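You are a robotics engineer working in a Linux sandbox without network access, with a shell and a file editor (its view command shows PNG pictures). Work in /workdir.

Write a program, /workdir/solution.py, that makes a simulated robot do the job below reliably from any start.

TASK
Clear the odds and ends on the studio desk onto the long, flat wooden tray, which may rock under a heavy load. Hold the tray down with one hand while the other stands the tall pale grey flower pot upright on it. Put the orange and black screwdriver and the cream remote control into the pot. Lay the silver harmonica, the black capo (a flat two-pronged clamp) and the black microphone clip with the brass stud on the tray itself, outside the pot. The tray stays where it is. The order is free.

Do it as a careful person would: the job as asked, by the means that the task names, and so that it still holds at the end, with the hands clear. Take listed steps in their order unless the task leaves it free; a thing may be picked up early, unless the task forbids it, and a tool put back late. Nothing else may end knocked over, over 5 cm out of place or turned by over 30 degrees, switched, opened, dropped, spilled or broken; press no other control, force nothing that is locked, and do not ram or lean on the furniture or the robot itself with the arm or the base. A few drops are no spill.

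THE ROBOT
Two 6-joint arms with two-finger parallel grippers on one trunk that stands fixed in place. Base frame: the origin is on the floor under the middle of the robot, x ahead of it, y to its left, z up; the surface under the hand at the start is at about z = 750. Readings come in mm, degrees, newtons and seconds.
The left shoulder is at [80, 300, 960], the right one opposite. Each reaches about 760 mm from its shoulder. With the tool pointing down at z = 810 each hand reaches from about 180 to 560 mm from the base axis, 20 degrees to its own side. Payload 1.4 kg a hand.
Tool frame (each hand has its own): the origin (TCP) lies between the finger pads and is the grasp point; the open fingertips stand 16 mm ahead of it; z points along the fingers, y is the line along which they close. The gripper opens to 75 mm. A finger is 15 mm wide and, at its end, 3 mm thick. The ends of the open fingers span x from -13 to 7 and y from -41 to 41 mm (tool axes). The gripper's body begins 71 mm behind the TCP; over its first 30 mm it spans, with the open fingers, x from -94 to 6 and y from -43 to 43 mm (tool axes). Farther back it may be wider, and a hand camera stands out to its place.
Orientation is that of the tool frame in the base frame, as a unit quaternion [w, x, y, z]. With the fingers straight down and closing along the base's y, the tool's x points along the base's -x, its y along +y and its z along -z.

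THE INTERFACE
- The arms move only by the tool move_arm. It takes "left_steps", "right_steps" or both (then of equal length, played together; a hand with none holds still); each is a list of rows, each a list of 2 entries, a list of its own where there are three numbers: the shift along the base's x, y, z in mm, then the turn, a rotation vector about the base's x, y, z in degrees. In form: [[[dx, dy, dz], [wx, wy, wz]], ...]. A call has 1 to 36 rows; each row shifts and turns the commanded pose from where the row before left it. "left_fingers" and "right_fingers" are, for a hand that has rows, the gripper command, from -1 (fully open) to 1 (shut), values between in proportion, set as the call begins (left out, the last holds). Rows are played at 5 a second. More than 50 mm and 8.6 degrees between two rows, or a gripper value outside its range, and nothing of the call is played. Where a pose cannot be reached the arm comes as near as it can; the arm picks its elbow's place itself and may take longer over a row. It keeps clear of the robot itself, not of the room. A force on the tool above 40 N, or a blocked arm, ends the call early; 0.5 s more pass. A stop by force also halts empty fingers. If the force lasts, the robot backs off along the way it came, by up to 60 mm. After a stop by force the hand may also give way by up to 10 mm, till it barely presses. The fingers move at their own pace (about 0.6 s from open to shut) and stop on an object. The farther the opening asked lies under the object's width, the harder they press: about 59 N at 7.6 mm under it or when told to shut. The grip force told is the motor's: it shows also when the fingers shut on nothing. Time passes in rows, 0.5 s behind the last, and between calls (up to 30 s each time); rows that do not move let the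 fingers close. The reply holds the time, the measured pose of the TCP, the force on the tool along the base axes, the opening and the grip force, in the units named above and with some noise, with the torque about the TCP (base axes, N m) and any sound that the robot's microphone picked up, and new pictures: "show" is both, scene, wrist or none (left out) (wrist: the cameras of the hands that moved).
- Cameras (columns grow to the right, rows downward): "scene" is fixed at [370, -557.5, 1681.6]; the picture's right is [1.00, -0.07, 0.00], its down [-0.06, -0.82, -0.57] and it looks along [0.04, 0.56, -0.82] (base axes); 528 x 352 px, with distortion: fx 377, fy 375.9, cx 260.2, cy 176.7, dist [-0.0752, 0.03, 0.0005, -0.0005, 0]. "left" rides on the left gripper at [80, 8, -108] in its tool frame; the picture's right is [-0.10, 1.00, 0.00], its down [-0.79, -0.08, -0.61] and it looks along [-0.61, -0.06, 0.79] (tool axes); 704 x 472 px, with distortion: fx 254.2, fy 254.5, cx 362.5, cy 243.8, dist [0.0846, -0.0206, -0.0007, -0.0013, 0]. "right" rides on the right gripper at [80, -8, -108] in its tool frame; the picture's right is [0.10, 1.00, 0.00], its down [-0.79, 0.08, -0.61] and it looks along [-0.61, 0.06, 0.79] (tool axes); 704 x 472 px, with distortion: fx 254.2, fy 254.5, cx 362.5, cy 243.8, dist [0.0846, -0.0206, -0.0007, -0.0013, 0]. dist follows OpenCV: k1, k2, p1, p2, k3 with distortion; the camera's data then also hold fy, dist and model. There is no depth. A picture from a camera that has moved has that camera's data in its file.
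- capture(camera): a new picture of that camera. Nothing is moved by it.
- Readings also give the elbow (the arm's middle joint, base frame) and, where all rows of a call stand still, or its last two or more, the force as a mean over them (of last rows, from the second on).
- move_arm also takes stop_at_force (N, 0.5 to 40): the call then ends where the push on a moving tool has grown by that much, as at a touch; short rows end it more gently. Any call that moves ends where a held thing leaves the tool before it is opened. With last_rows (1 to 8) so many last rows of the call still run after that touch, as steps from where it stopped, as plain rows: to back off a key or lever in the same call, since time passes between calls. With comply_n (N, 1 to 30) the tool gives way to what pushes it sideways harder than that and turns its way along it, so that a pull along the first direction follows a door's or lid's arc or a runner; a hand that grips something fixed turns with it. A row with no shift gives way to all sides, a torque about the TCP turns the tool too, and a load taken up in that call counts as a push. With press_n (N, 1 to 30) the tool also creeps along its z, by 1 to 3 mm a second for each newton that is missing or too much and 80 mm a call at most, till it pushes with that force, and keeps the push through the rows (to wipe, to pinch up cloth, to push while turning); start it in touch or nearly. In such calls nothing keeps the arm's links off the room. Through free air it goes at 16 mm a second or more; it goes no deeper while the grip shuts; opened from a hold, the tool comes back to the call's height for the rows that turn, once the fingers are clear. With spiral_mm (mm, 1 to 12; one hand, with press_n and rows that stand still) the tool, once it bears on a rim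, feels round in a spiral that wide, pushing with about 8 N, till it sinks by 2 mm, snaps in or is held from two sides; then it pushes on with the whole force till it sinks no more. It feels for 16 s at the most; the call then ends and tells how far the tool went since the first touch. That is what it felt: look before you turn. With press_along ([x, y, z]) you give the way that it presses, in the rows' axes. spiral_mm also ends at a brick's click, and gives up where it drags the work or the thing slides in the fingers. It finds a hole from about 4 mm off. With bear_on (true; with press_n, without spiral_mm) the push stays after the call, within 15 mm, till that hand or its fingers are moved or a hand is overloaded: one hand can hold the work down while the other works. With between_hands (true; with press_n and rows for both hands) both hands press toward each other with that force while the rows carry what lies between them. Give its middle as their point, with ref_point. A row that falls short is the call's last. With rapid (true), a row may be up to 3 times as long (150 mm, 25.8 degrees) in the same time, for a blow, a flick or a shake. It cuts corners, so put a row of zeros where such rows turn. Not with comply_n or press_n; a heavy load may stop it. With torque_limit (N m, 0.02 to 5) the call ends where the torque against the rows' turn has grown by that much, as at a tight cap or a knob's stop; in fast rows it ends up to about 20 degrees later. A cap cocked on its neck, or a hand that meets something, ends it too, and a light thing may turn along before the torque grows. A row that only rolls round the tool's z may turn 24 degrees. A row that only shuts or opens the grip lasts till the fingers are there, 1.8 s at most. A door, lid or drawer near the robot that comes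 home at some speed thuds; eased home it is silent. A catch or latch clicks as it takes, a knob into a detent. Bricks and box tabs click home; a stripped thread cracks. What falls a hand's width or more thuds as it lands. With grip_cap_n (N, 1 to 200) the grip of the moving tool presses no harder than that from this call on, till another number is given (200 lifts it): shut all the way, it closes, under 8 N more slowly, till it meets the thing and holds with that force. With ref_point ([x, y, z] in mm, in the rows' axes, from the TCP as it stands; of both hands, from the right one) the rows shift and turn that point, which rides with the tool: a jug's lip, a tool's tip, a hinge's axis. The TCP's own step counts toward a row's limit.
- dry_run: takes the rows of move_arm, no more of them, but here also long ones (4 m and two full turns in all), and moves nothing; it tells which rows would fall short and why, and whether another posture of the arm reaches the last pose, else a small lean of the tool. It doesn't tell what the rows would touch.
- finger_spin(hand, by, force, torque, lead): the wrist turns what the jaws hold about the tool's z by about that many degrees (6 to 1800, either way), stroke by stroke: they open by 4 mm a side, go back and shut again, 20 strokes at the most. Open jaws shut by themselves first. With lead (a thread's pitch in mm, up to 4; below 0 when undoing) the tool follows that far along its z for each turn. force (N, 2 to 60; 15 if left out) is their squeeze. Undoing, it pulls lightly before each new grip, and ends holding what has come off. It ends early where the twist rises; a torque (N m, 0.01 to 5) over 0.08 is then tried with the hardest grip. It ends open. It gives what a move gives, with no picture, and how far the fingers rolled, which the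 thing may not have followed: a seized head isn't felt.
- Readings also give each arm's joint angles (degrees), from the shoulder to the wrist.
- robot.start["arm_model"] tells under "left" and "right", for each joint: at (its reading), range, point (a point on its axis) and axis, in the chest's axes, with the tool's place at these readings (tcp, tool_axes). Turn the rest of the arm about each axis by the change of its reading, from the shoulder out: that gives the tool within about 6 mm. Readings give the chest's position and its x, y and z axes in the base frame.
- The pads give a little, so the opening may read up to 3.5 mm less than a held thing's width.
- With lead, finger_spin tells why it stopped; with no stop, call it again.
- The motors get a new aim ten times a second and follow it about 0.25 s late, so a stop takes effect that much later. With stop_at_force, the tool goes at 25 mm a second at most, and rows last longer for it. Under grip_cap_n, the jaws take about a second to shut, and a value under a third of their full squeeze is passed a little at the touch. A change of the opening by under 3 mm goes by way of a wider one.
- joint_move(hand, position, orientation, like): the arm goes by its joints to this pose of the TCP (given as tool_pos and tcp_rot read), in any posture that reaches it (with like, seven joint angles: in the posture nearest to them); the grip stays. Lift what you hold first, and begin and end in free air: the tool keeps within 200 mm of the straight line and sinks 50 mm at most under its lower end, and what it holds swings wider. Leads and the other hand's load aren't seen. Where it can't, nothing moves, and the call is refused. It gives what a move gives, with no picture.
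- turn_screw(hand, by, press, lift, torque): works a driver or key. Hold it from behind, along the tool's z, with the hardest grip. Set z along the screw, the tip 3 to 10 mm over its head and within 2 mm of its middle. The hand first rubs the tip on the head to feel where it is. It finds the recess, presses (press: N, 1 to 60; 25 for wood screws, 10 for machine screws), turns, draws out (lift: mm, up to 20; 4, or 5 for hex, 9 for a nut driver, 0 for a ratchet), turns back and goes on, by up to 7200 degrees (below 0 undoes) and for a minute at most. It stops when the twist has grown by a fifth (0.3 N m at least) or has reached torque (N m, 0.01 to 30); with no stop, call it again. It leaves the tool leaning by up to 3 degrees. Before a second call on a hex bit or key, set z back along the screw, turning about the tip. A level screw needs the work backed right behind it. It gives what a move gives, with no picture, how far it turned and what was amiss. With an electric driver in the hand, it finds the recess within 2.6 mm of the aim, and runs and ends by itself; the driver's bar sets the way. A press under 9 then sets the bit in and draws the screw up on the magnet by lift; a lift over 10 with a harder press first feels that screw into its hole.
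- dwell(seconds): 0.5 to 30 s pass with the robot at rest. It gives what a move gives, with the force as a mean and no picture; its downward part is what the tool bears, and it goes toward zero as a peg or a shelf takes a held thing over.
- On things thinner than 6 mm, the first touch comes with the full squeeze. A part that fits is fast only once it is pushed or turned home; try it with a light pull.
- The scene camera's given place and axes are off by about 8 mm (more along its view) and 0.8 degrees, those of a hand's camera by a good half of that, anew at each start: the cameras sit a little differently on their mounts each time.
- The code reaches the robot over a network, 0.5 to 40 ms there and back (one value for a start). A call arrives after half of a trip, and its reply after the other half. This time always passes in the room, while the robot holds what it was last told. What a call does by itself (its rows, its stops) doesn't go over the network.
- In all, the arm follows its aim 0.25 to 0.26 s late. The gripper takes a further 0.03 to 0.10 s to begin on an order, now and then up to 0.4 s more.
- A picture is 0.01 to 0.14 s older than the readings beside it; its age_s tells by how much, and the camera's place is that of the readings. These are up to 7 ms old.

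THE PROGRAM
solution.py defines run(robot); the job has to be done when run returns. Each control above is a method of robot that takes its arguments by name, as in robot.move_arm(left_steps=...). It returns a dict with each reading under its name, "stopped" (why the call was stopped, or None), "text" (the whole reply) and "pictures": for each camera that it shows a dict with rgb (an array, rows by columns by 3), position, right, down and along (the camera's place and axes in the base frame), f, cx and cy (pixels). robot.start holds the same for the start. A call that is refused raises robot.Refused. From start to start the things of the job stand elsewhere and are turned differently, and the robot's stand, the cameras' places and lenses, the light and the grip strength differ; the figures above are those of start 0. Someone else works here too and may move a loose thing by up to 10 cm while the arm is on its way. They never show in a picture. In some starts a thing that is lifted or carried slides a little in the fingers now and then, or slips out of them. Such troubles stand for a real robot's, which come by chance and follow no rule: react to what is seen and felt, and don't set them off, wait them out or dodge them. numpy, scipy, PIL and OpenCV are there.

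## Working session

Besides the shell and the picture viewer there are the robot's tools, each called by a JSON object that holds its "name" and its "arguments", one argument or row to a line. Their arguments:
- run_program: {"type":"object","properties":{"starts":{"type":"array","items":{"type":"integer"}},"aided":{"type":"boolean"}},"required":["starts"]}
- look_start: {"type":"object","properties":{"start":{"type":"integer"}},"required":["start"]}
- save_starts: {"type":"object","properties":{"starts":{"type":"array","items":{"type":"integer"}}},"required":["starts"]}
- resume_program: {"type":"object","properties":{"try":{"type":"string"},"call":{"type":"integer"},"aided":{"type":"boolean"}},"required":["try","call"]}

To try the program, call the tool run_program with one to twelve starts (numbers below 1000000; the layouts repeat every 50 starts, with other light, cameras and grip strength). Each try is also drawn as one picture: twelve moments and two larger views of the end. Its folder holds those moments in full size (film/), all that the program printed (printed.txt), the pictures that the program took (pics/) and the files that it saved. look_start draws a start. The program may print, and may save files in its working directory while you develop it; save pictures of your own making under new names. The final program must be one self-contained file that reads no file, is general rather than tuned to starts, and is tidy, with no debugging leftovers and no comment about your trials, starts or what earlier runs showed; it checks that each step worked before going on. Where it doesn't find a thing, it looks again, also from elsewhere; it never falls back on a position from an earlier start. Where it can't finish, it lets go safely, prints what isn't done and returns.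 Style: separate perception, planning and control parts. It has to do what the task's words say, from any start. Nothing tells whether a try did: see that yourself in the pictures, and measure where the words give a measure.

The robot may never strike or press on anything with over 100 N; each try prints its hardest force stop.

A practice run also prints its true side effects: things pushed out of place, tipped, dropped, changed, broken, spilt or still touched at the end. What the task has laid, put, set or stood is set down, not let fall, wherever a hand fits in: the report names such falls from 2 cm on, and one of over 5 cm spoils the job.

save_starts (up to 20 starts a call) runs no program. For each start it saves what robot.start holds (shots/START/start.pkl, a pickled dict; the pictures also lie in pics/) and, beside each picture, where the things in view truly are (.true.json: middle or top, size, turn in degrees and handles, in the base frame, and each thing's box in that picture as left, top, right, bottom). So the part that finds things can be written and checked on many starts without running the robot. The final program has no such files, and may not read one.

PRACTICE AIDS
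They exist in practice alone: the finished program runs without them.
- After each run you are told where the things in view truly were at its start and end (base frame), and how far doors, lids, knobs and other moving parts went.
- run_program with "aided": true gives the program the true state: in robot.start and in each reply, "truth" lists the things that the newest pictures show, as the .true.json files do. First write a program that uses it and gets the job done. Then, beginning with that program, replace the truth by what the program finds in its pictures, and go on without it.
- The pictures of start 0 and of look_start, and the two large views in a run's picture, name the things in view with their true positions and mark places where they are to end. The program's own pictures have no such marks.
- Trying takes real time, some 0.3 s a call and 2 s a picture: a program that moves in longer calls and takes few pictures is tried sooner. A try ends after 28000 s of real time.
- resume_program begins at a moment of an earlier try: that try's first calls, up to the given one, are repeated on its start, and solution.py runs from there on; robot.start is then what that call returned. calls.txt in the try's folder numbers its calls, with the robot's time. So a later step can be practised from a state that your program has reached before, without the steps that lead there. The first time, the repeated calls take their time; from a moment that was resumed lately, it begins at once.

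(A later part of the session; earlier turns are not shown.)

{"name": "run_program", "arguments": {
  "starts": [23,24,25,26],
  "aided": true
}}

```text
start 23: the program ran to its end; ended at 371 s after 158 calls; force stops 0; side effects: none; picture: runs/021_start23/film.png
truly, at the start (base frame, mm): capo middle [574.0, 2.0, 756.0], turned -90.0 degrees; keyboard tray middle [443.0, 38.0, 757.0], turned -88.0 degrees; flower pot middle [620.0, -120.0, 843.0], turned -90.0 degrees; cross screwdriver middle [580.0, 150.0, 765.0], turned -90.0 degrees; remote control middle [370.0, -260.0, 755.0], turned -179.0 degrees; harmonica middle [393.0, 315.0, 760.0], turned 13.0 degrees; microphone clip middle [500.0, 302.0, 765.0], turned -90.0 degrees; play key middle [471.0, -301.0, 779.0], slid to -0.0 (shut 0.0, open 3.0); stop key middle [471.0, -273.0, 779.0], slid to -0.0 (shut 0.0, open 3.0); record key middle [471.0, -329.0, 779.0], slid to -0.0 (shut 0.0, open 3.0); fifth c mini keyboard key middle [431.0, 370.0, 767.0], turned to -0.0 degrees (shut 0.0, open 3.0); fourth b mini keyboard key middle [429.0, 388.0, 767.0], turned to -0.0 degrees (shut 0.0, open 3.0); fourth a sharp mini keyboard key middle [448.0, 397.0, 773.0], turned to -0.0 degrees (shut 0.0, open 3.0); fourth a mini keyboard key middle [426.0, 407.0, 767.0], turned to -0.0 degrees (shut 0.0, open 3.0); arm key middle [522.0, -301.0, 779.0], slid to -0.0 (shut 0.0, open 3.0); solo key middle [522.0, -273.0, 779.0], slid to -0.0 (shut 0.0, open 3.0)
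truly, at the end (base frame, mm): capo middle [460.0, -111.0, 764.0], turned -92.0 degrees; keyboard tray middle [443.0, 38.0, 757.0], turned -88.0 degrees; flower pot middle [450.0, 9.0, 851.0], turned -83.0 degrees; cross screwdriver middle [449.0, 12.0, 862.0], turned 178.0 degrees; harmonica middle [442.0, 218.0, 768.0], turned -3.0 degrees; microphone clip middle [437.0, 149.0, 773.0], turned -92.0 degrees; stop key middle [471.0, -273.0, 779.0], slid to -0.0 (shut 0.0, open 3.0); play key middle [471.0, -301.0, 779.0], slid to -0.0 (shut 0.0, open 3.0); fifth c mini keyboard key middle [431.0, 370.0, 767.0], turned to -0.0 degrees (shut 0.0, open 3.0); record key middle [471.0, -329.0, 779.0], slid to -0.0 (shut 0.0, open 3.0); fourth b mini keyboard key middle [429.0, 388.0, 767.0], turned to -0.0 degrees (shut 0.0, open 3.0); fourth a mini keyboard key middle [426.0, 407.0, 767.0], turned to -0.0 degrees (shut 0.0, open 3.0); fourth a sharp mini keyboard key middle [448.0, 397.0, 773.0], turned to -0.0 degrees (shut 0.0, open 3.0); fourth g mini keyboard key middle [426.0, 425.0, 767.0], turned to -0.0 degrees (shut 0.0, open 3.0); fourth g sharp mini keyboard key middle [449.0, 415.0, 773.0], turned to -0.0 degrees (shut 0.0, open 3.0); boom microphone middle [410.0, -472.0, 1113.0], turned to -0.0 degrees (shut -15.0, open 30.0)
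truly, parts that move: play key slides from 0 (shut) to 3 (open) mm: -0 at the start, -0 to -0 on the way, -0 at the end; stop key slides from 0 (shut) to 3 (open) mm: -0 at the start, -0 to -0 on the way, -0 at the end; record key slides from 0 (shut) to 3 (open) mm: -0 at the start, -0 to -0 on the way, -0 at the end; fifth c mini keyboard key turns from 0 (shut) to 3 (open) degrees: -0 at the start, -0 to -0 on the way, -0 at the end; fourth b mini keyboard key turns from 0 (shut) to 3 (open) degrees: -0 at the start, -0 to -0 on the way, -0 at the end; fourth a sharp mini keyboard key turns from 0 (shut) to 3 (open) degrees: -0 at the start, -0 to -0 on the way, -0 at the end; fourth a mini keyboard key turns from 0 (shut) to 3 (open) degrees: -0 at the start, -0 to -0 on the way, -0 at the end; arm key slides from 0 (shut) to 3 (open) mm: -0 at the start, -0 to -0 on the way, -0 at the end
Everything is on the tray.

start 24: the program ran to its end; ended at 365 s after 158 calls; force stops 0; side effects: none; picture: runs/021_start24/film.png
truly, at the start (base frame, mm): capo middle [574.0, -48.0, 756.0], turned -90.0 degrees; keyboard tray middle [450.0, -10.0, 757.0], turned -90.0 degrees; flower pot middle [620.0, -170.0, 843.0], turned -90.0 degrees; cross screwdriver middle [580.0, 100.0, 765.0], turned -90.0 degrees; remote control middle [385.0, -315.0, 755.0], turned 0.0 degrees; harmonica middle [385.0, 269.0, 760.0], turned -90.0 degrees; microphone clip middle [597.0, 252.0, 765.0], turned -179.0 degrees; fifth c mini keyboard key middle [431.0, 320.0, 767.0], turned to -0.0 degrees (shut 0.0, open 3.0); fourth b mini keyboard key middle [429.0, 338.0, 767.0], turned to -0.0 degrees (shut 0.0, open 3.0); stop key middle [471.0, -323.0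, 779.0], slid to -0.0 (shut 0.0, open 3.0); fourth a sharp mini keyboard key middle [448.0, 347.0, 773.0], turned to -0.0 degrees (shut 0.0, open 3.0); fourth a mini keyboard key middle [426.0, 357.0, 767.0], turned to -0.0 degrees (shut 0.0, open 3.0); play key middle [471.0, -351.0, 779.0], slid to -0.0 (shut 0.0, open 3.0); fourth g sharp mini keyboard key middle [449.0, 365.0, 773.0], turned to -0.0 degrees (shut 0.0, open 3.0); fourth g mini keyboard key middle [426.0, 375.0, 767.0], turned to -0.0 degrees (shut 0.0, open 3.0); fourth f sharp mini keyboard key middle [450.0, 383.0, 773.0], turned to -0.0 degrees (shut 0.0, open 3.0)
truly, at the end (base frame, mm): capo middle [448.0, -171.0, 764.0], turned -91.0 degrees; keyboard tray middle [450.0, -10.0, 757.0], turned -90.0 degrees; flower pot middle [461.0, -47.0, 851.0], turned -90.0 degrees; cross screwdriver middle [462.0, -46.0, 862.0], turned -169.0 degrees; harmonica middle [460.0, 170.0, 768.0], turned 1.0 degrees; microphone clip middle [461.0, 101.0, 773.0], turned -179.0 degrees; fifth c mini keyboard key middle [431.0, 320.0, 767.0], turned to -0.0 degrees (shut 0.0, open 3.0); fourth b mini keyboard key middle [429.0, 338.0, 767.0], turned to -0.0 degrees (shut 0.0, open 3.0); fourth a mini keyboard key middle [426.0, 357.0, 767.0], turned to -0.0 degrees (shut 0.0, open 3.0); fourth g mini keyboard key middle [426.0, 375.0, 767.0], turned to -0.0 degrees (shut 0.0, open 3.0); fourth a sharp mini keyboard key middle [448.0, 347.0, 773.0], turned to -0.0 degrees (shut 0.0, open 3.0); stop key middle [471.0, -323.0, 779.0], slid to -0.0 (shut 0.0, open 3.0); fourth g sharp mini keyboard key middle [449.0, 365.0, 773.0], turned to -0.0 degrees (shut 0.0, open 3.0); fourth f mini keyboard key middle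 [431.0, 394.0, 767.0], turned to -0.0 degrees (shut 0.0, open 3.0); play key middle [471.0, -351.0, 779.0], slid to -0.0 (shut 0.0, open 3.0); fourth f sharp mini keyboard key middle [450.0, 383.0, 773.0], turned to -0.0 degrees (shut 0.0, open 3.0)
truly, parts that move: fifth c mini keyboard key turns from 0 (shut) to 3 (open) degrees: -0 at the start, -0 to -0 on the way, -0 at the end; fourth b mini keyboard key turns from 0 (shut) to 3 (open) degrees: -0 at the start, -0 to -0 on the way, -0 at the end; stop key slides from 0 (shut) to 3 (open) mm: -0 at the start, -0 to -0 on the way, -0 at the end; fourth a sharp mini keyboard key turns from 0 (shut) to 3 (open) degrees: -0 at the start, -0 to -0 on the way, -0 at the end; fourth a mini keyboard key turns from 0 (shut) to 3 (open) degrees: -0 at the start, -0 to -0 on the way, -0 at the end; play key slides from 0 (shut) to 3 (open) mm: -0 at the start, -0 to -0 on the way, -0 at the end; fourth g sharp mini keyboard key turns from 0 (shut) to 3 (open) degrees: -0 at the start, -0 to -0 on the way, -0 at the end; fourth g mini keyboard key turns from 0 (shut) to 3 (open) degrees: -0 at the start, -0 to -0 on the way, -0 at the end
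Everything is on the tray.

start 25: the program ran to its end; ended at 366 s after 157 calls; force stops 0; side effects: none; picture: runs/021_start25/film.png
truly, at the start (base frame, mm): capo middle [524.0, -98.0, 756.0], turned -90.0 degrees; keyboard tray middle [400.0, -60.0, 757.0], turned -90.0 degrees; flower pot middle [570.0, -220.0, 843.0], turned -90.0 degrees; cross screwdriver middle [530.0, 50.0, 765.0], turned -90.0 degrees; remote control middle [334.0, -376.0, 755.0], turned -15.0 degrees; harmonica middle [335.0, 219.0, 760.0], turned -90.0 degrees; microphone clip middle [406.0, 204.0, 765.0], turned 99.0 degrees; fourth a sharp mini keyboard key middle [398.0, 297.0, 773.0], turned to -0.0 degrees (shut 0.0, open 3.0); fourth g sharp mini keyboard key middle [399.0, 315.0, 773.0], turned to -0.0 degrees (shut 0.0, open 3.0); fourth f sharp mini keyboard key middle [400.0, 333.0, 773.0], turned to -0.0 degrees (shut 0.0, open 3.0); fourth a mini keyboard key middle [376.0, 307.0, 767.0], turned to -0.0 degrees (shut 0.0, open 3.0); fourth b mini keyboard key middle [379.0, 288.0, 767.0], turned to -0.0 degrees (shut 0.0, open 3.0); fourth g mini keyboard key middle [376.0, 325.0, 767.0], turned to -0.0 degrees (shut 0.0, open 3.0); fifth c mini keyboard key middle [381.0, 270.0, 767.0], turned to -0.0 degrees (shut 0.0, open 3.0); fourth f mini keyboard key middle [381.0, 344.0, 767.0], turned to -0.0 degrees (shut 0.0, open 3.0); stop key middle [421.0, -373.0, 779.0], slid to -0.0 (shut 0.0, open 3.0)
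truly, at the end (base frame, mm): capo middle [398.0, -222.0, 764.0], turned -90.0 degrees; keyboard tray middle [400.0, -60.0, 757.0], turned -90.0 degrees; flower pot middle [413.0, -94.0, 851.0], turned -85.0 degrees; cross screwdriver middle [439.0, -95.0, 864.0], turned -174.0 degrees; harmonica middle [409.0, 120.0, 768.0], turned 0.0 degrees; microphone clip middle [397.0, 51.0, 773.0], turned 100.0 degrees; fourth a mini keyboard key middle [376.0, 307.0, 767.0], turned to -0.0 degrees (shut 0.0, open 3.0); fourth b mini keyboard key middle [379.0, 288.0, 767.0], turned to -0.0 degrees (shut 0.0, open 3.0); fourth g mini keyboard key middle [376.0, 325.0, 767.0], turned to -0.0 degrees (shut 0.0, open 3.0); fifth c mini keyboard key middle [381.0, 270.0, 767.0], turned to -0.0 degrees (shut 0.0, open 3.0); fourth a sharp mini keyboard key middle [398.0, 297.0, 773.0], turned to -0.0 degrees (shut 0.0, open 3.0); fourth g sharp mini keyboard key middle [399.0, 315.0, 773.0], turned to -0.0 degrees (shut 0.0, open 3.0); fourth f mini keyboard key middle [381.0, 344.0, 767.0], turned to -0.0 degrees (shut 0.0, open 3.0); fourth f sharp mini keyboard key middle [400.0, 333.0, 773.0], turned to -0.0 degrees (shut 0.0, open 3.0); fourth e mini keyboard key middle [381.0, 360.0, 767.0], turned to -0.0 degrees (shut 0.0, open 3.0); fourth d mini keyboard key middle [378.0, 379.0, 767.0], turned to -0.0 degrees (shut 0.0, open 3.0)
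truly, parts that move: fourth a sharp mini keyboard key turns from 0 (shut) to 3 (open) degrees: -0 at the start, -0 to -0 on the way, -0 at the end; fourth g sharp mini keyboard key turns from 0 (shut) to 3 (open) degrees: -0 at the start, -0 to -0 on the way, -0 at the end; fourth f sharp mini keyboard key turns from 0 (shut) to 3 (open) degrees: -0 at the start, -0 to -0 on the way, -0 at the end; fourth a mini keyboard key turns from 0 (shut) to 3 (open) degrees: -0 at the start, -0 to -0 on the way, -0 at the end; fourth b mini keyboard key turns from 0 (shut) to 3 (open) degrees: -0 at the start, -0 to -0 on the way, -0 at the end; fourth g mini keyboard key turns from 0 (shut) to 3 (open) degrees: -0 at the start, -0 to -0 on the way, -0 at the end; fifth c mini keyboard key turns from 0 (shut) to 3 (open) degrees: -0 at the start, -0 to -0 on the way, -0 at the end; fourth f mini keyboard key turns from 0 (shut) to 3 (open) degrees: -0 at the start, -0 to -0 on the way, -0 at the end
Everything is on the tray.

start 26: the program ran to its end; ended at 353 s after 158 calls; force stops 0; side effects: none; picture: runs/021_start26/film.png
truly, at the start (base frame, mm): capo middle [574.0, -48.0, 756.0], turned -90.0 degrees; keyboard tray middle [450.0, -10.0, 757.0], turned -90.0 degrees; flower pot middle [614.0, -174.0, 843.0], turned 179.0 degrees; cross screwdriver middle [580.0, 100.0, 765.0], turned -90.0 degrees; remote control middle [385.0, -315.0, 755.0], turned 0.0 degrees; harmonica middle [403.0, 269.0, 760.0], turned -171.0 degrees; microphone clip middle [500.0, 252.0, 765.0], turned -90.0 degrees; fifth c mini keyboard key middle [431.0, 320.0, 767.0], turned to -0.0 degrees (shut 0.0, open 3.0); fourth b mini keyboard key middle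 [429.0, 338.0, 767.0], turned to -0.0 degrees (shut 0.0, open 3.0); stop key middle [471.0, -323.0, 779.0], slid to -0.0 (shut 0.0, open 3.0); fourth a sharp mini keyboard key middle [448.0, 347.0, 773.0], turned to -0.0 degrees (shut 0.0, open 3.0); fourth a mini keyboard key middle [426.0, 357.0, 767.0], turned to -0.0 degrees (shut 0.0, open 3.0); play key middle [471.0, -351.0, 779.0], slid to -0.0 (shut 0.0, open 3.0); fourth g sharp mini keyboard key middle [449.0, 365.0, 773.0], turned to -0.0 degrees (shut 0.0, open 3.0); fourth g mini keyboard key middle [426.0, 375.0, 767.0], turned to -0.0 degrees (shut 0.0, open 3.0); fourth f sharp mini keyboard key middle [450.0, 383.0, 773.0], turned to -0.0 degrees (shut 0.0, open 3.0)
truly, at the end (base frame, mm): capo middle [449.0, -171.0, 764.0], turned -91.0 degrees; keyboard tray middle [451.0, -10.0, 757.0], turned -90.0 degrees; flower pot middle [461.0, -45.0, 851.0], turned -179.0 degrees; cross screwdriver middle [460.0, -45.0, 863.0], turned 175.0 degrees; harmonica middle [453.0, 168.0, 768.0], turned -171.0 degrees; microphone clip middle [452.0, 99.0, 773.0], turned -89.0 degrees; fifth c mini keyboard key middle [431.0, 320.0, 767.0], turned to -0.0 degrees (shut 0.0, open 3.0); fourth b mini keyboard key middle [429.0, 338.0, 767.0], turned to -0.0 degrees (shut 0.0, open 3.0); fourth a mini keyboard key middle [426.0, 357.0, 767.0], turned to -0.0 degrees (shut 0.0, open 3.0); fourth g mini keyboard key middle [426.0, 375.0, 767.0], turned to -0.0 degrees (shut 0.0, open 3.0); fourth a sharp mini keyboard key middle [448.0, 347.0, 773.0], turned to -0.0 degrees (shut 0.0, open 3.0); fourth g sharp mini keyboard key middle [449.0, 365.0, 773.0], turned to -0.0 degrees (shut 0.0, open 3.0); stop key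 middle [471.0, -323.0, 779.0], slid to -0.0 (shut 0.0, open 3.0); fourth f mini keyboard key middle [431.0, 394.0, 767.0], turned to -0.0 degrees (shut 0.0, open 3.0); play key middle [471.0, -351.0, 779.0], slid to -0.0 (shut 0.0, open 3.0); fourth f sharp mini keyboard key middle [450.0, 383.0, 773.0], turned to -0.0 degrees (shut 0.0, open 3.0)
truly, parts that move: fifth c mini keyboard key turns from 0 (shut) to 3 (open) degrees: -0 at the start, -0 to -0 on the way, -0 at the end; fourth b mini keyboard key turns from 0 (shut) to 3 (open) degrees: -0 at the start, -0 to -0 on the way, -0 at the end; stop key slides from 0 (shut) to 3 (open) mm: -0 at the start, -0 to -0 on the way, -0 at the end; fourth a sharp mini keyboard key turns from 0 (shut) to 3 (open) degrees: -0 at the start, -0 to -0 on the way, -0 at the end; fourth a mini keyboard key turns from 0 (shut) to 3 (open) degrees: -0 at the start, -0 to -0 on the way, -0 at the end; play key slides from 0 (shut) to 3 (open) mm: -0 at the start, -0 to -0 on the way, -0 at the end; fourth g sharp mini keyboard key turns from 0 (shut) to 3 (open) degrees: -0 at the start, -0 to -0 on the way, -0 at the end; fourth g mini keyboard key turns from 0 (shut) to 3 (open) degrees: -0 at the start, -0 to -0 on the way, -0 at the end
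Everything is on the tray.
```

```bash
cd /workdir && sh s.sh 021
```

```text
== 021_start23
 flow:.55 scre:.75 remo:.89 harm:.84 capo:.78 micr:.72 <pot place 30.0 51 [0, 10, 1]>
 harm c3.5 l0/48 z[.15 .12 -.98] ->[-180 11 8.] harm:.73(4,3) harm:.70(6,5) PK[-6,-1,1]t5 PK[-6,-2,1]t5 harm:.86
 micr c5.2 l1/73 z[.0 .0 -1.0] ->[-110 -1 8.] micr:.97 micr:.96 micr:.82
 capo c1.5 l3/24 z[.07 -.37 -.93] ->[150 11 8.] capo:.93 capo:.93 PK[0,3,-2]t6 PK[0,3,-3]t10 capo:.89 <pot place 30.0 22 [0, 10, 1]>
 flow c.0 r11/40 z[.05 .04 -1.0] ->[30 24 8.] flow:.76(6,2) flow:.80 PK[-11,9,-4]t0 PK[-7,6,-4]t0 flow:.69(7,-3)
 remo c9.9 r0/54 z[-.0 -.17 -.98] ->[33 32 93.] remo:.04 remo:.02 <inpot 0.0000 0.0691>
 scre c1.0 l0/54 z[.08 -.18 -.98] ->[31 40 122.] scre:.98 scre:.99 PK[0,-3,-3]t4 <#142 touch> <#143 touch> <#144 touch> PK[-13,-1,-4]t-7 <inpot 0.0723 0.1392> flow:.64 harm:.90(-0,4) micr:.94 capo:.87(-0,4)
== 021_start24
 flow:.77 scre:.76 remo:.83 harm:.71 capo:.77 micr:.76 <pot place 30.0 45 [1, 7, 1]>
 harm c3.5 l0/48 z[.0 .0 -1.0] ->[-180 11 8.] harm:.91 harm:.90 harm:.92
 micr c5.0 l0/70 z[.09 .0 -1.0] ->[-110 11 8.] micr:.88 micr:.83 micr:.80
 capo c9.1 r0/75 z[.64 .0 -.77] ->[160 -1 8.] capo:.72 capo:.73(4,-0) PK[-6,-1,-1]t0 capo:.93 <pot place 30.0 33 [1, 7, 1]>
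 flow c.7 r12/40 z[.46 -.2 -.86] ->[30 24 8.] flow:.80 flow:.81 flow:.86
 remo c9.9 r0/54 z[-.0 -.17 -.98] ->[36 17 9.] remo:.96 remo:.95 <inpot 0.0000 0.0815>
 scre c1.0 l0/54 z[.08 -.18 -.98] ->[35 39 122.] scre:.98 scre:.98 <#141 touch> <#142 touch> PK[-13,0,-3]t-8 <inpot 0.0387 0.1053> flow:.83 harm:.97 micr:.88 capo:.89
== 021_start25
 flow:.77 scre:.77 remo:.89 harm:.75 capo:.80 micr:.83 <pot place 30.0 45 [0, 5, 1]>
 harm c3.7 l0/48 z[.0 .0 -1.0] ->[-180 11 8.] harm:.90 harm:.90 harm:.92
 micr c5.1 l1/73 z[.0 .0 -1.0] ->[-110 -1 8.] micr:.87 micr:.84 micr:.95
 capo c9.4 r3/24 z[.12 -.21 -.97] ->[160 -1 8.] capo:.92 capo:.88 PK[-1,-2,0]t8 PK[-2,0,2]t10 capo:.92 <pot place 30.0 33 [0, 5, 1]>
 flow c.0 r9/40 z[.07 -.0 -1.0] ->[30 24 8.] flow:.87 flow:.87 PK[-3,11,2]t2 PK[-4,5,-3]t4 flow:.94
 remo c5.4 r0/54 z[.14 .48 -.87] ->[34 47 94.] remo:.05 remo:.05 <inpot 0.0000 0.0653>
 scre c1.0 l0/54 z[-.01 -.17 -.98] ->[34 41 122.] scre:.97 scre:.96 <inpot 0.0232 0.1408> flow:.88 harm:.90 micr:.92 capo:.89
== 021_start26
 flow:.76 scre:.71 remo:.84 harm:.74 capo:.72 micr:.66 <pot place 30.0 45 [1, 7, 1]>
 harm c3.8 l0/48 z[.16 .11 -.98] ->[-180 11 8.] harm:.72(6,-1) harm:.67(9,-1) PK[-8,-2,2]t4 PK[-8,-2,2]t5 harm:.75(8,-1)
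 micr c6.2 l0/70 z[.0 .0 -1.0] ->[-110 -1 8.] micr:.92 micr:.88 micr:.94
 capo c9.4 r0/75 z[.64 .0 -.77] ->[160 -1 8.] capo:.80 capo:.81 capo:.83 <pot place 30.0 33 [1, 7, 1]>
 flow c.7 r12/40 z[.46 -.2 -.86] ->[30 24 8.] flow:.81 flow:.83 flow:.86
 remo c9.9 r0/54 z[-.0 -.17 -.98] ->[35 17 9.] remo:.03 remo:.01 <inpot 0.0000 0.0777>
 scre c1.1 l0/54 z[.08 -.18 -.98] ->[33 40 122.] scre:.97 scre:.97 PK[-21,3,5]t-18 <inpot 0.0412 0.1049> flow:.89 harm:.88(4,-1) micr:.93 capo:.88
```

View /workdir/runs/021_start25/film.png

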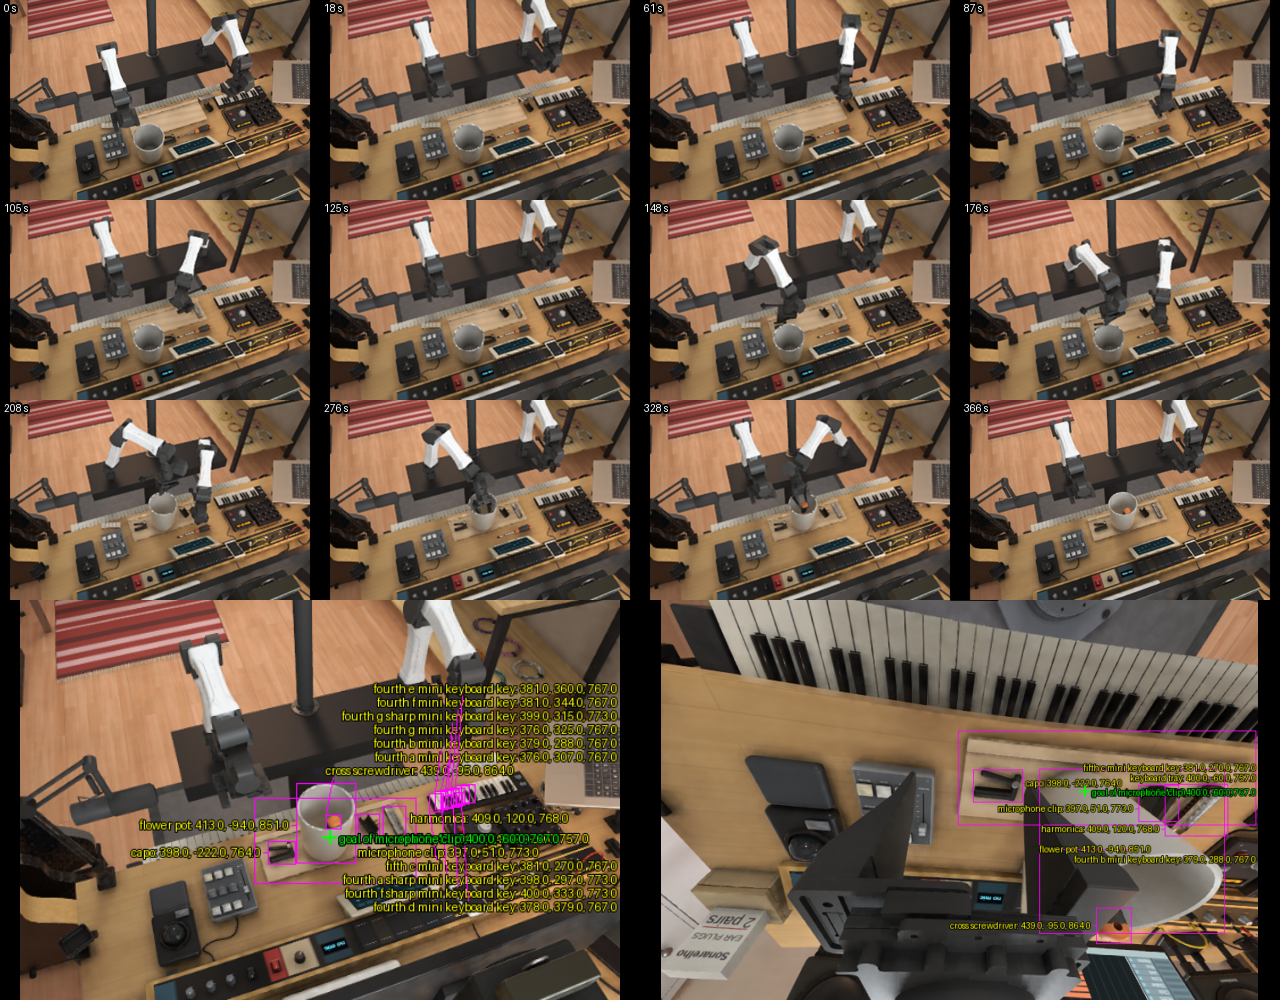

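{"name": "run_program", "arguments": {
  "starts": [27,28,30,31],
  "aided": true
}}

```text
start 27: the program ran to its end; ended at 463 s after 194 calls; force stops 0; side effects: none; picture: runs/022_start27/film.png
truly, at the start (base frame, mm): capo middle [574.0, -98.0, 756.0], turned -90.0 degrees; keyboard tray middle [450.0, -60.0, 757.0], turned -90.0 degrees; flower pot middle [620.0, -220.0, 843.0], turned -90.0 degrees; cross screwdriver middle [571.0, 62.0, 765.0], turned -84.0 degrees; remote control middle [386.0, -405.0, 755.0], turned 165.0 degrees; harmonica middle [404.0, 226.0, 760.0], turned -1.0 degrees; microphone clip middle [500.0, 202.0, 765.0], turned -90.0 degrees; fourth a mini keyboard key middle [426.0, 307.0, 767.0], turned to -0.0 degrees (shut 0.0, open 3.0); fourth b mini keyboard key middle [429.0, 288.0, 767.0], turned to -0.0 degrees (shut 0.0, open 3.0); fourth a sharp mini keyboard key middle [448.0, 297.0, 773.0], turned to -0.0 degrees (shut 0.0, open 3.0); fourth g mini keyboard key middle [426.0, 325.0, 767.0], turned to -0.0 degrees (shut 0.0, open 3.0); fourth g sharp mini keyboard key middle [449.0, 315.0, 773.0], turned to -0.0 degrees (shut 0.0, open 3.0); fifth c mini keyboard key middle [431.0, 270.0, 767.0], turned to -0.0 degrees (shut 0.0, open 3.0); fourth f sharp mini keyboard key middle [450.0, 333.0, 773.0], turned to -0.0 degrees (shut 0.0, open 3.0); fourth f mini keyboard key middle [431.0, 344.0, 767.0], turned to -0.0 degrees (shut 0.0, open 3.0); fourth e mini keyboard key middle [431.0, 359.0, 767.0], turned to -0.0 degrees (shut 0.0, open 3.0)
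truly, at the end (base frame, mm): capo middle [451.0, -219.0, 764.0], turned -90.0 degrees; keyboard tray middle [451.0, -60.0, 757.0], turned -90.0 degrees; flower pot middle [463.0, -97.0, 851.0], turned -94.0 degrees; cross screwdriver middle [458.0, -107.0, 863.0], turned 153.0 degrees; harmonica middle [456.0, 120.0, 768.0], turned -1.0 degrees; microphone clip middle [451.0, 53.0, 773.0], turned -91.0 degrees; fourth a mini keyboard key middle [426.0, 307.0, 767.0], turned to -0.0 degrees (shut 0.0, open 3.0); fourth b mini keyboard key middle [429.0, 288.0, 767.0], turned to -0.0 degrees (shut 0.0, open 3.0); fourth g mini keyboard key middle [426.0, 325.0, 767.0], turned to -0.0 degrees (shut 0.0, open 3.0); fifth c mini keyboard key middle [431.0, 270.0, 767.0], turned to -0.0 degrees (shut 0.0, open 3.0); fourth f mini keyboard key middle [431.0, 344.0, 767.0], turned to -0.0 degrees (shut 0.0, open 3.0); fourth a sharp mini keyboard key middle [448.0, 297.0, 773.0], turned to -0.0 degrees (shut 0.0, open 3.0); fourth g sharp mini keyboard key middle [449.0, 315.0, 773.0], turned to -0.0 degrees (shut 0.0, open 3.0); fourth e mini keyboard key middle [431.0, 359.0, 767.0], turned to -0.0 degrees (shut 0.0, open 3.0); fourth f sharp mini keyboard key middle [450.0, 333.0, 773.0], turned to -0.0 degrees (shut 0.0, open 3.0); fourth d sharp mini keyboard key middle [451.0, 369.0, 773.0], turned to -0.0 degrees (shut 0.0, open 3.0)
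truly, parts that move: fourth a mini keyboard key turns from 0 (shut) to 3 (open) degrees: -0 at the start, -0 to -0 on the way, -0 at the end; fourth b mini keyboard key turns from 0 (shut) to 3 (open) degrees: -0 at the start, -0 to -0 on the way, -0 at the end; fourth a sharp mini keyboard key turns from 0 (shut) to 3 (open) degrees: -0 at the start, -0 to -0 on the way, -0 at the end; fourth g mini keyboard key turns from 0 (shut) to 3 (open) degrees: -0 at the start, -0 to -0 on the way, -0 at the end; fourth g sharp mini keyboard key turns from 0 (shut) to 3 (open) degrees: -0 at the start, -0 to -0 on the way, -0 at the end; fifth c mini keyboard key turns from 0 (shut) to 3 (open) degrees: -0 at the start, -0 to -0 on the way, -0 at the end; fourth f sharp mini keyboard key turns from 0 (shut) to 3 (open) degrees: -0 at the start, -0 to -0 on the way, -0 at the end; fourth f mini keyboard key turns from 0 (shut) to 3 (open) degrees: -0 at the start, -0 to -0 on the way, -0 at the end
Trouble: a move was stopped in row 7 (right hand): the held thing left the tool.
Everything is on the tray.

start 28: the program ran to its end; ended at 474 s after 197 calls; force stops 0; side effects: none; picture: runs/022_start28/film.png
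truly, at the start (base frame, mm): capo middle [574.0, -48.0, 756.0], turned -90.0 degrees; keyboard tray middle [450.0, -10.0, 757.0], turned -90.0 degrees; flower pot middle [620.0, -170.0, 843.0], turned -90.0 degrees; cross screwdriver middle [580.0, 100.0, 765.0], turned -90.0 degrees; remote control middle [385.0, -315.0, 755.0], turned 0.0 degrees; harmonica middle [362.0, 348.0, 760.0], turned 90.0 degrees; microphone clip middle [428.0, 257.0, 765.0], turned -89.0 degrees; fifth c mini keyboard key middle [431.0, 320.0, 767.0], turned to -0.0 degrees (shut 0.0, open 3.0); fourth b mini keyboard key middle [429.0, 338.0, 767.0], turned to -0.0 degrees (shut 0.0, open 3.0); stop key middle [471.0, -323.0, 779.0], slid to -0.0 (shut 0.0, open 3.0); fourth a sharp mini keyboard key middle [448.0, 347.0, 773.0], turned to -0.0 degrees (shut 0.0, open 3.0); fourth a mini keyboard key middle [426.0, 357.0, 767.0], turned to -0.0 degrees (shut 0.0, open 3.0); play key middle [471.0, -351.0, 779.0], slid to -0.0 (shut 0.0, open 3.0); fourth g sharp mini keyboard key middle [449.0, 365.0, 773.0], turned to -0.0 degrees (shut 0.0, open 3.0); fourth g mini keyboard key middle [426.0, 375.0, 767.0], turned to -0.0 degrees (shut 0.0, open 3.0); record key middle [471.0, -379.0, 779.0], slid to -0.0 (shut 0.0, open 3.0)
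truly, at the end (base frame, mm): capo middle [449.0, -170.0, 764.0], turned -90.0 degrees; keyboard tray middle [450.0, -10.0, 757.0], turned -90.0 degrees; flower pot middle [449.0, -36.0, 854.0], turned -76.0 degrees; cross screwdriver middle [450.0, -34.0, 865.0], turned 175.0 degrees; harmonica middle [460.0, 169.0, 768.0], turned 180.0 degrees; microphone clip middle [447.0, 101.0, 773.0], turned -90.0 degrees; fifth c mini keyboard key middle [431.0, 320.0, 767.0], turned to -0.0 degrees (shut 0.0, open 3.0); fourth b mini keyboard key middle [429.0, 338.0, 767.0], turned to -0.0 degrees (shut 0.0, open 3.0); fourth a mini keyboard key middle [426.0, 357.0, 767.0], turned to -0.0 degrees (shut 0.0, open 3.0); fourth g mini keyboard key middle [426.0, 375.0, 767.0], turned to -0.0 degrees (shut 0.0, open 3.0); fourth a sharp mini keyboard key middle [448.0, 347.0, 773.0], turned to -0.0 degrees (shut 0.0, open 3.0); stop key middle [471.0, -323.0, 779.0], slid to -0.0 (shut 0.0, open 3.0); fourth g sharp mini keyboard key middle [449.0, 365.0, 773.0], turned to -0.0 degrees (shut 0.0, open 3.0); fourth f mini keyboard key middle [431.0, 394.0, 767.0], turned to -0.0 degrees (shut 0.0, open 3.0); play key middle [471.0, -351.0, 779.0], slid to -0.0 (shut 0.0, open 3.0); fourth f sharp mini keyboard key middle [450.0, 383.0, 773.0], turned to -0.0 degrees (shut 0.0, open 3.0)
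truly, parts that move: fifth c mini keyboard key turns from 0 (shut) to 3 (open) degrees: -0 at the start, -0 to -0 on the way, -0 at the end; fourth b mini keyboard key turns from 0 (shut) to 3 (open) degrees: -0 at the start, -0 to -0 on the way, -0 at the end; stop key slides from 0 (shut) to 3 (open) mm: -0 at the start, -0 to -0 on the way, -0 at the end; fourth a sharp mini keyboard key turns from 0 (shut) to 3 (open) degrees: -0 at the start, -0 to -0 on the way, -0 at the end; fourth a mini keyboard key turns from 0 (shut) to 3 (open) degrees: -0 at the start, -0 to -0 on the way, -0 at the end; play key slides from 0 (shut) to 3 (open) mm: -0 at the start, -0 to -0 on the way, -0 at the end; fourth g sharp mini keyboard key turns from 0 (shut) to 3 (open) degrees: -0 at the start, -0 to -0 on the way, -0 at the end; fourth g mini keyboard key turns from 0 (shut) to 3 (open) degrees: -0 at the start, -0 to -0 on the way, -0 at the end
Trouble: a move was stopped in row 16 (right hand): the held thing left the tool.
Everything is on the tray.

start 30: the program ran to its end; ended at 371 s after 158 calls; force stops 0; side effects: none; picture: runs/022_start30/film.png
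truly, at the start (base frame, mm): capo middle [574.0, -48.0, 756.0], turned -90.0 degrees; keyboard tray middle [450.0, -10.0, 757.0], turned -90.0 degrees; flower pot middle [620.0, -170.0, 843.0], turned -90.0 degrees; cross screwdriver middle [580.0, 100.0, 765.0], turned -90.0 degrees; remote control middle [382.0, -299.0, 755.0], turned -175.0 degrees; harmonica middle [385.0, 269.0, 760.0], turned -90.0 degrees; microphone clip middle [500.0, 252.0, 765.0], turned -90.0 degrees; fifth c mini keyboard key middle [431.0, 320.0, 767.0], turned to -0.0 degrees (shut 0.0, open 3.0); fourth b mini keyboard key middle [429.0, 338.0, 767.0], turned to -0.0 degrees (shut 0.0, open 3.0); stop key middle [471.0, -323.0, 779.0], slid to -0.0 (shut 0.0, open 3.0); fourth a sharp mini keyboard key middle [448.0, 347.0, 773.0], turned to -0.0 degrees (shut 0.0, open 3.0); fourth a mini keyboard key middle [426.0, 357.0, 767.0], turned to -0.0 degrees (shut 0.0, open 3.0); play key middle [471.0, -351.0, 779.0], slid to -0.0 (shut 0.0, open 3.0); fourth g sharp mini keyboard key middle [449.0, 365.0, 773.0], turned to -0.0 degrees (shut 0.0, open 3.0); fourth g mini keyboard key middle [426.0, 375.0, 767.0], turned to -0.0 degrees (shut 0.0, open 3.0); fourth f sharp mini keyboard key middle [450.0, 383.0, 773.0], turned to -0.0 degrees (shut 0.0, open 3.0)
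truly, at the end (base frame, mm): capo middle [454.0, -172.0, 764.0], turned -106.0 degrees; keyboard tray middle [451.0, -10.0, 757.0], turned -90.0 degrees; flower pot middle [460.0, -49.0, 851.0], turned -91.0 degrees; cross screwdriver middle [460.0, -48.0, 862.0], turned 173.0 degrees; harmonica middle [461.0, 167.0, 768.0], turned -1.0 degrees; microphone clip middle [450.0, 100.0, 773.0], turned -92.0 degrees; fifth c mini keyboard key middle [431.0, 320.0, 767.0], turned to -0.0 degrees (shut 0.0, open 3.0); fourth b mini keyboard key middle [429.0, 338.0, 767.0], turned to -0.0 degrees (shut 0.0, open 3.0); fourth a mini keyboard key middle [426.0, 357.0, 767.0], turned to -0.0 degrees (shut 0.0, open 3.0); fourth g mini keyboard key middle [426.0, 375.0, 767.0], turned to -0.0 degrees (shut 0.0, open 3.0); fourth a sharp mini keyboard key middle [448.0, 347.0, 773.0], turned to -0.0 degrees (shut 0.0, open 3.0); fourth g sharp mini keyboard key middle [449.0, 365.0, 773.0], turned to -0.0 degrees (shut 0.0, open 3.0); fourth f mini keyboard key middle [431.0, 394.0, 767.0], turned to -0.0 degrees (shut 0.0, open 3.0); fourth f sharp mini keyboard key middle [450.0, 383.0, 773.0], turned to -0.0 degrees (shut 0.0, open 3.0); stop key middle [471.0, -323.0, 779.0], slid to -0.0 (shut 0.0, open 3.0); fourth e mini keyboard key middle [431.0, 409.0, 767.0], turned to -0.0 degrees (shut 0.0, open 3.0)
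truly, parts that move: fifth c mini keyboard key turns from 0 (shut) to 3 (open) degrees: -0 at the start, -0 to -0 on the way, -0 at the end; fourth b mini keyboard key turns from 0 (shut) to 3 (open) degrees: -0 at the start, -0 to -0 on the way, -0 at the end; stop key slides from 0 (shut) to 3 (open) mm: -0 at the start, -0 to -0 on the way, -0 at the end; fourth a sharp mini keyboard key turns from 0 (shut) to 3 (open) degrees: -0 at the start, -0 to -0 on the way, -0 at the end; fourth a mini keyboard key turns from 0 (shut) to 3 (open) degrees: -0 at the start, -0 to -0 on the way, -0 at the end; play key slides from 0 (shut) to 3 (open) mm: -0 at the start, -0 to -0 on the way, -0 at the end; fourth g sharp mini keyboard key turns from 0 (shut) to 3 (open) degrees: -0 at the start, -0 to -0 on the way, -0 at the end; fourth g mini keyboard key turns from 0 (shut) to 3 (open) degrees: -0 at the start, -0 to -0 on the way, -0 at the end
Everything is on the tray.

start 31: the program ran to its end; ended at 412 s after 164 calls; force stops 0; side effects: none; picture: runs/022_start31/film.png
truly, at the start (base frame, mm): capo middle [574.0, 2.0, 756.0], turned -90.0 degrees; keyboard tray middle [450.0, 40.0, 757.0], turned -90.0 degrees; flower pot middle [620.0, -120.0, 843.0], turned -90.0 degrees; cross screwdriver middle [580.0, 150.0, 765.0], turned -90.0 degrees; remote control middle [378.0, -300.0, 755.0], turned -11.0 degrees; harmonica middle [385.0, 319.0, 760.0], turned -90.0 degrees; microphone clip middle [446.0, 306.0, 765.0], turned -95.0 degrees; play key middle [471.0, -301.0, 779.0], slid to -0.0 (shut 0.0, open 3.0); stop key middle [471.0, -273.0, 779.0], slid to -0.0 (shut 0.0, open 3.0); record key middle [471.0, -329.0, 779.0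], slid to -0.0 (shut 0.0, open 3.0); fifth c mini keyboard key middle [431.0, 370.0, 767.0], turned to -0.0 degrees (shut 0.0, open 3.0); fourth b mini keyboard key middle [429.0, 388.0, 767.0], turned to -0.0 degrees (shut 0.0, open 3.0); fourth a sharp mini keyboard key middle [448.0, 397.0, 773.0], turned to -0.0 degrees (shut 0.0, open 3.0); fourth a mini keyboard key middle [426.0, 407.0, 767.0], turned to -0.0 degrees (shut 0.0, open 3.0); arm key middle [522.0, -301.0, 779.0], slid to -0.0 (shut 0.0, open 3.0); solo key middle [522.0, -273.0, 779.0], slid to -0.0 (shut 0.0, open 3.0)
truly, at the end (base frame, mm): capo middle [445.0, -119.0, 764.0], turned -101.0 degrees; keyboard tray middle [450.0, 40.0, 757.0], turned -90.0 degrees; flower pot middle [461.0, -2.0, 851.0], turned -89.0 degrees; cross screwdriver middle [487.0, 1.0, 864.0], turned -175.0 degrees; remote control middle [497.0, -6.0, 818.0], turned 88.0 degrees; harmonica middle [458.0, 219.0, 768.0], turned 1.0 degrees; microphone clip middle [449.0, 151.0, 773.0], turned -96.0 degrees; stop key middle [471.0, -273.0, 779.0], slid to -0.0 (shut 0.0, open 3.0); play key middle [471.0, -301.0, 779.0], slid to -0.0 (shut 0.0, open 3.0); record key middle [471.0, -329.0, 779.0], slid to -0.0 (shut 0.0, open 3.0); fifth c mini keyboard key middle [431.0, 370.0, 767.0], turned to -0.0 degrees (shut 0.0, open 3.0); fourth b mini keyboard key middle [429.0, 387.0, 767.0], turned to -0.0 degrees (shut 0.0, open 3.0); fourth a mini keyboard key middle [426.0, 407.0, 767.0], turned to -0.0 degrees (shut 0.0, open 3.0); boom microphone middle [410.0, -472.0, 1113.0], turned to -0.0 degrees (shut -15.0, open 30.0); fourth a sharp mini keyboard key middle [449.0, 397.0, 773.0], turned to -0.0 degrees (shut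 0.0, open 3.0); fourth g mini keyboard key middle [427.0, 425.0, 767.0], turned to -0.0 degrees (shut 0.0, open 3.0)
truly, parts that move: play key slides from 0 (shut) to 3 (open) mm: -0 at the start, -0 to -0 on the way, -0 at the end; stop key slides from 0 (shut) to 3 (open) mm: -0 at the start, -0 to -0 on the way, -0 at the end; record key slides from 0 (shut) to 3 (open) mm: -0 at the start, -0 to -0 on the way, -0 at the end; fifth c mini keyboard key turns from 0 (shut) to 3 (open) degrees: -0 at the start, -0 to -0 on the way, -0 at the end; fourth b mini keyboard key turns from 0 (shut) to 3 (open) degrees: -0 at the start, -0 to -0 on the way, -0 at the end; fourth a sharp mini keyboard key turns from 0 (shut) to 3 (open) degrees: -0 at the start, -0 to -0 on the way, -0 at the end; fourth a mini keyboard key turns from 0 (shut) to 3 (open) degrees: -0 at the start, -0 to -0 on the way, -0 at the end; arm key slides from 0 (shut) to 3 (open) mm: -0 at the start, -0 to -0 on the way, -0 at the end
Trouble: no hand can take the harmonica from where it seems to be.
Everything is on the tray.
```

```bash
cd /workdir && sh s.sh 022
```

```text
== 022_start27
 flow:.77 scre:.74 remo:.79 harm:.75 capo:.76 micr:.74 <pot place 30.0 52 [1, 5, 3]>
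 harm c5.2 l4/48 z[.34 -.0 -.94] ->[-180 11 8.] harm:.42(6,2) <search harmonica> harm:.82
 harm c5.1 l4/48 z[.34 -.0 -.94] ->[-180 11 8.] harm:.42 <search harmonica> harm:.82
 harm c5.4 l4/48 z[.34 -.01 -.94] ->[-180 11 8.] harm:.44(4,5) <search harmonica> harm:.82
 harm c5.3 l4/48 z[.17 -.0 -.98] ->[-180 11 8.] harm:.66(4,2) harm:.54(8,2) PK[-7,0,2]t-1 PK[-7,-1,2]t0 harm:.76(7,-0)
 micr c5.3 l1/73 z[-.0 -.17 -.98] ->[-110 -1 8.] micr:.91 micr:.88 micr:.91
 capo c8.7 r0/75 z[.64 .0 -.77] ->[160 -1 8.] capo:.71 capo:.75 capo:.83 <pot place 30.0 33 [1, 5, 3]>
 flow c.7 r8/40 z[.23 .45 -.86] ->[30 24 8.] flow:.78 flow:.79 flow:.75(6,-1)
 remo c4.7 r0/54 z[.14 .48 -.87] ->[38 34 82.] remo:.01 remo:.02 <#129 stopped in row 7 (right hand): the held thing left the tool; the comma> <TROUBLE a move was stopped in row 7 (right hand): the held thing left the tool> <search remote control> remo:.78
 remo c4.6 r0/54 z[.14 .48 -.87] ->[38 34 82.] remo:.01 remo:.01 <inpot 0.0000 0.0693>
 scre c3.4 l1/50 z[.01 -.17 -.98] ->[62 42 127.] scre:.96 scre:.96 <#178 touch> PK[-6,4,0]t-6 <inpot 0.0435 0.1141> flow:.87 harm:.93 micr:.88 capo:.87
== 022_start28
 flow:.76 scre:.76 remo:.82 harm:.74 capo:.76 micr:.81 <pot place 30.0 45 [1, 7, 1]>
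 harm c4.2 l0/48 z[.09 .0 -1.0] ->[-180 11 8.] harm:.91 harm:.91 PK[-1,-1,1]t4 harm:.91
 micr c4.7 l0/70 z[.0 .0 -1.0] ->[-110 -1 8.] micr:.95 micr:.93 micr:.96
 capo c8.4 r0/75 z[.64 .0 -.77] ->[160 -1 8.] capo:.78 capo:.79(4,-2) capo:.88 <pot place 30.0 33 [1, 7, 1]>
 flow c.7 r8/40 z[.23 .45 -.86] ->[30 24 8.] flow:.84 flow:.84 <#84 stopped in row 16 (right hand): the held thing left the tool; the comm> <TROUBLE a move was stopped in row 16 (right hand): the held thing left the tool> <search flower pot> flow:.40(9,0)t7 flow:.47(4,-2)t7 scre:.75 remo:.80 harm:.68 capo:.65 micr:.71 <pot place 30.0 33 [0, 7, 1]>
 flow c.0 r11/40 z[.05 .04 -1.0] ->[30 24 8.] flow:.69(8,5)t7
 flow c.0 r11/40 z[.05 .04 -1.0] ->[30 24 8.] flow:.74(7,5)t7 flow:.72(11,1)t7 PK[-15,10,5]t-1 PK[-14,9,6]t0 flow:.74(4,-4)t3
 remo c15.6 r0/54 z[.0 .0 -1.0] ->[30 17 107.] remo:.95 remo:.93 <inpot 0.0000 0.0808>
 scre c1.2 l0/54 z[.08 -.18 -.98] ->[29 31 122.] scre:.96 scre:.96 <#179 touch> <#180 touch> <#181 touch> PK[-7,0,-4]t-3 <inpot 0.0349 0.1070> flow:.82(8,2)t3 harm:.93 micr:.89 capo:.90
== 022_start30
 flow:.58 scre:.77 remo:.87 harm:.74 capo:.78 micr:.78 <pot place 30.0 45 [1, 11, 1]>
 harm c3.6 l0/48 z[.0 .0 -1.0] ->[-180 11 8.] harm:.93 harm:.92 harm:.93
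 micr c5.2 l1/73 z[.0 .0 -1.0] ->[-110 -1 8.] micr:.94 micr:.94 micr:.80
 capo c11.1 l3/24 z[.21 -.23 -.95] ->[160 -1 8.] capo:.81 capo:.83 PK[1,3,-3]t9 PK[1,0,-3]t14 capo:.91 <pot place 30.0 36 [1, 11, 1]>
 flow c.7 r7/40 z[.37 .34 -.86] ->[30 24 8.] flow:.81(4,-0) flow:.81(5,1) flow:.83(4,-0)
 remo c11.1 r1/54 z[.02 -.17 -.98] ->[40 32 93.] remo:.02 remo:.01 <inpot 0.0000 0.0781>
 scre c.9 l0/54 z[-.0 -.17 -.98] ->[40 40 122.] scre:.98 scre:.97 PK[-4,0,-6]t0 PK[-23,0,3]t-19 <inpot 0.0687 0.1580> flow:.84 harm:.98 micr:.88 capo:.89
== 022_start31
 flow:.73 scre:.75 remo:.88 harm:.65(4,-0) capo:.77 micr:.72 <pot place 30.0 45 [1, 5, 1]>
 harm c6.2 l0/48 z[.0 .0 -1.0] ->[-180 11 8.] harm:.77(36,108)
 PLAN harmonica none <TROUBLE no hand can take the harmonica from where it seems to be> <search harmonica> harm:.71
 harm c4.7 l0/48 z[.07 -.34 -.94] ->[-180 11 8.] harm:.83 harm:.83 PK[-2,1,2]t7 PK[-4,-1,2]t6 harm:.81
 micr c5.0 l0/70 z[.0 .0 -1.0] ->[-110 -1 8.] micr:.90 micr:.88 micr:.92
 capo c6.8 l1/62 z[.07 -.34 -.94] ->[160 -1 8.] capo:.96 capo:.94 PK[-1,3,-6]t0 capo:.87 <pot place 30.0 34 [1, 5, 1]>
 flow c.7 r8/40 z[.23 .45 -.86] ->[30 24 8.] flow:.78 flow:.71(2,4) flow:.82
 remo c5.2 r1/54 z[.11 .49 -.87] ->[41 48 94.] remo:.03 remo:.02 <inpot 0.0000 0.0660>
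 scre c1.0 l0/54 z[.08 -.18 -.98] ->[40 41 122.] scre:.97 scre:.97 <inpot 0.0234 0.0985> flow:.87 harm:.93 micr:.85 capo:.81(-1,4)
```

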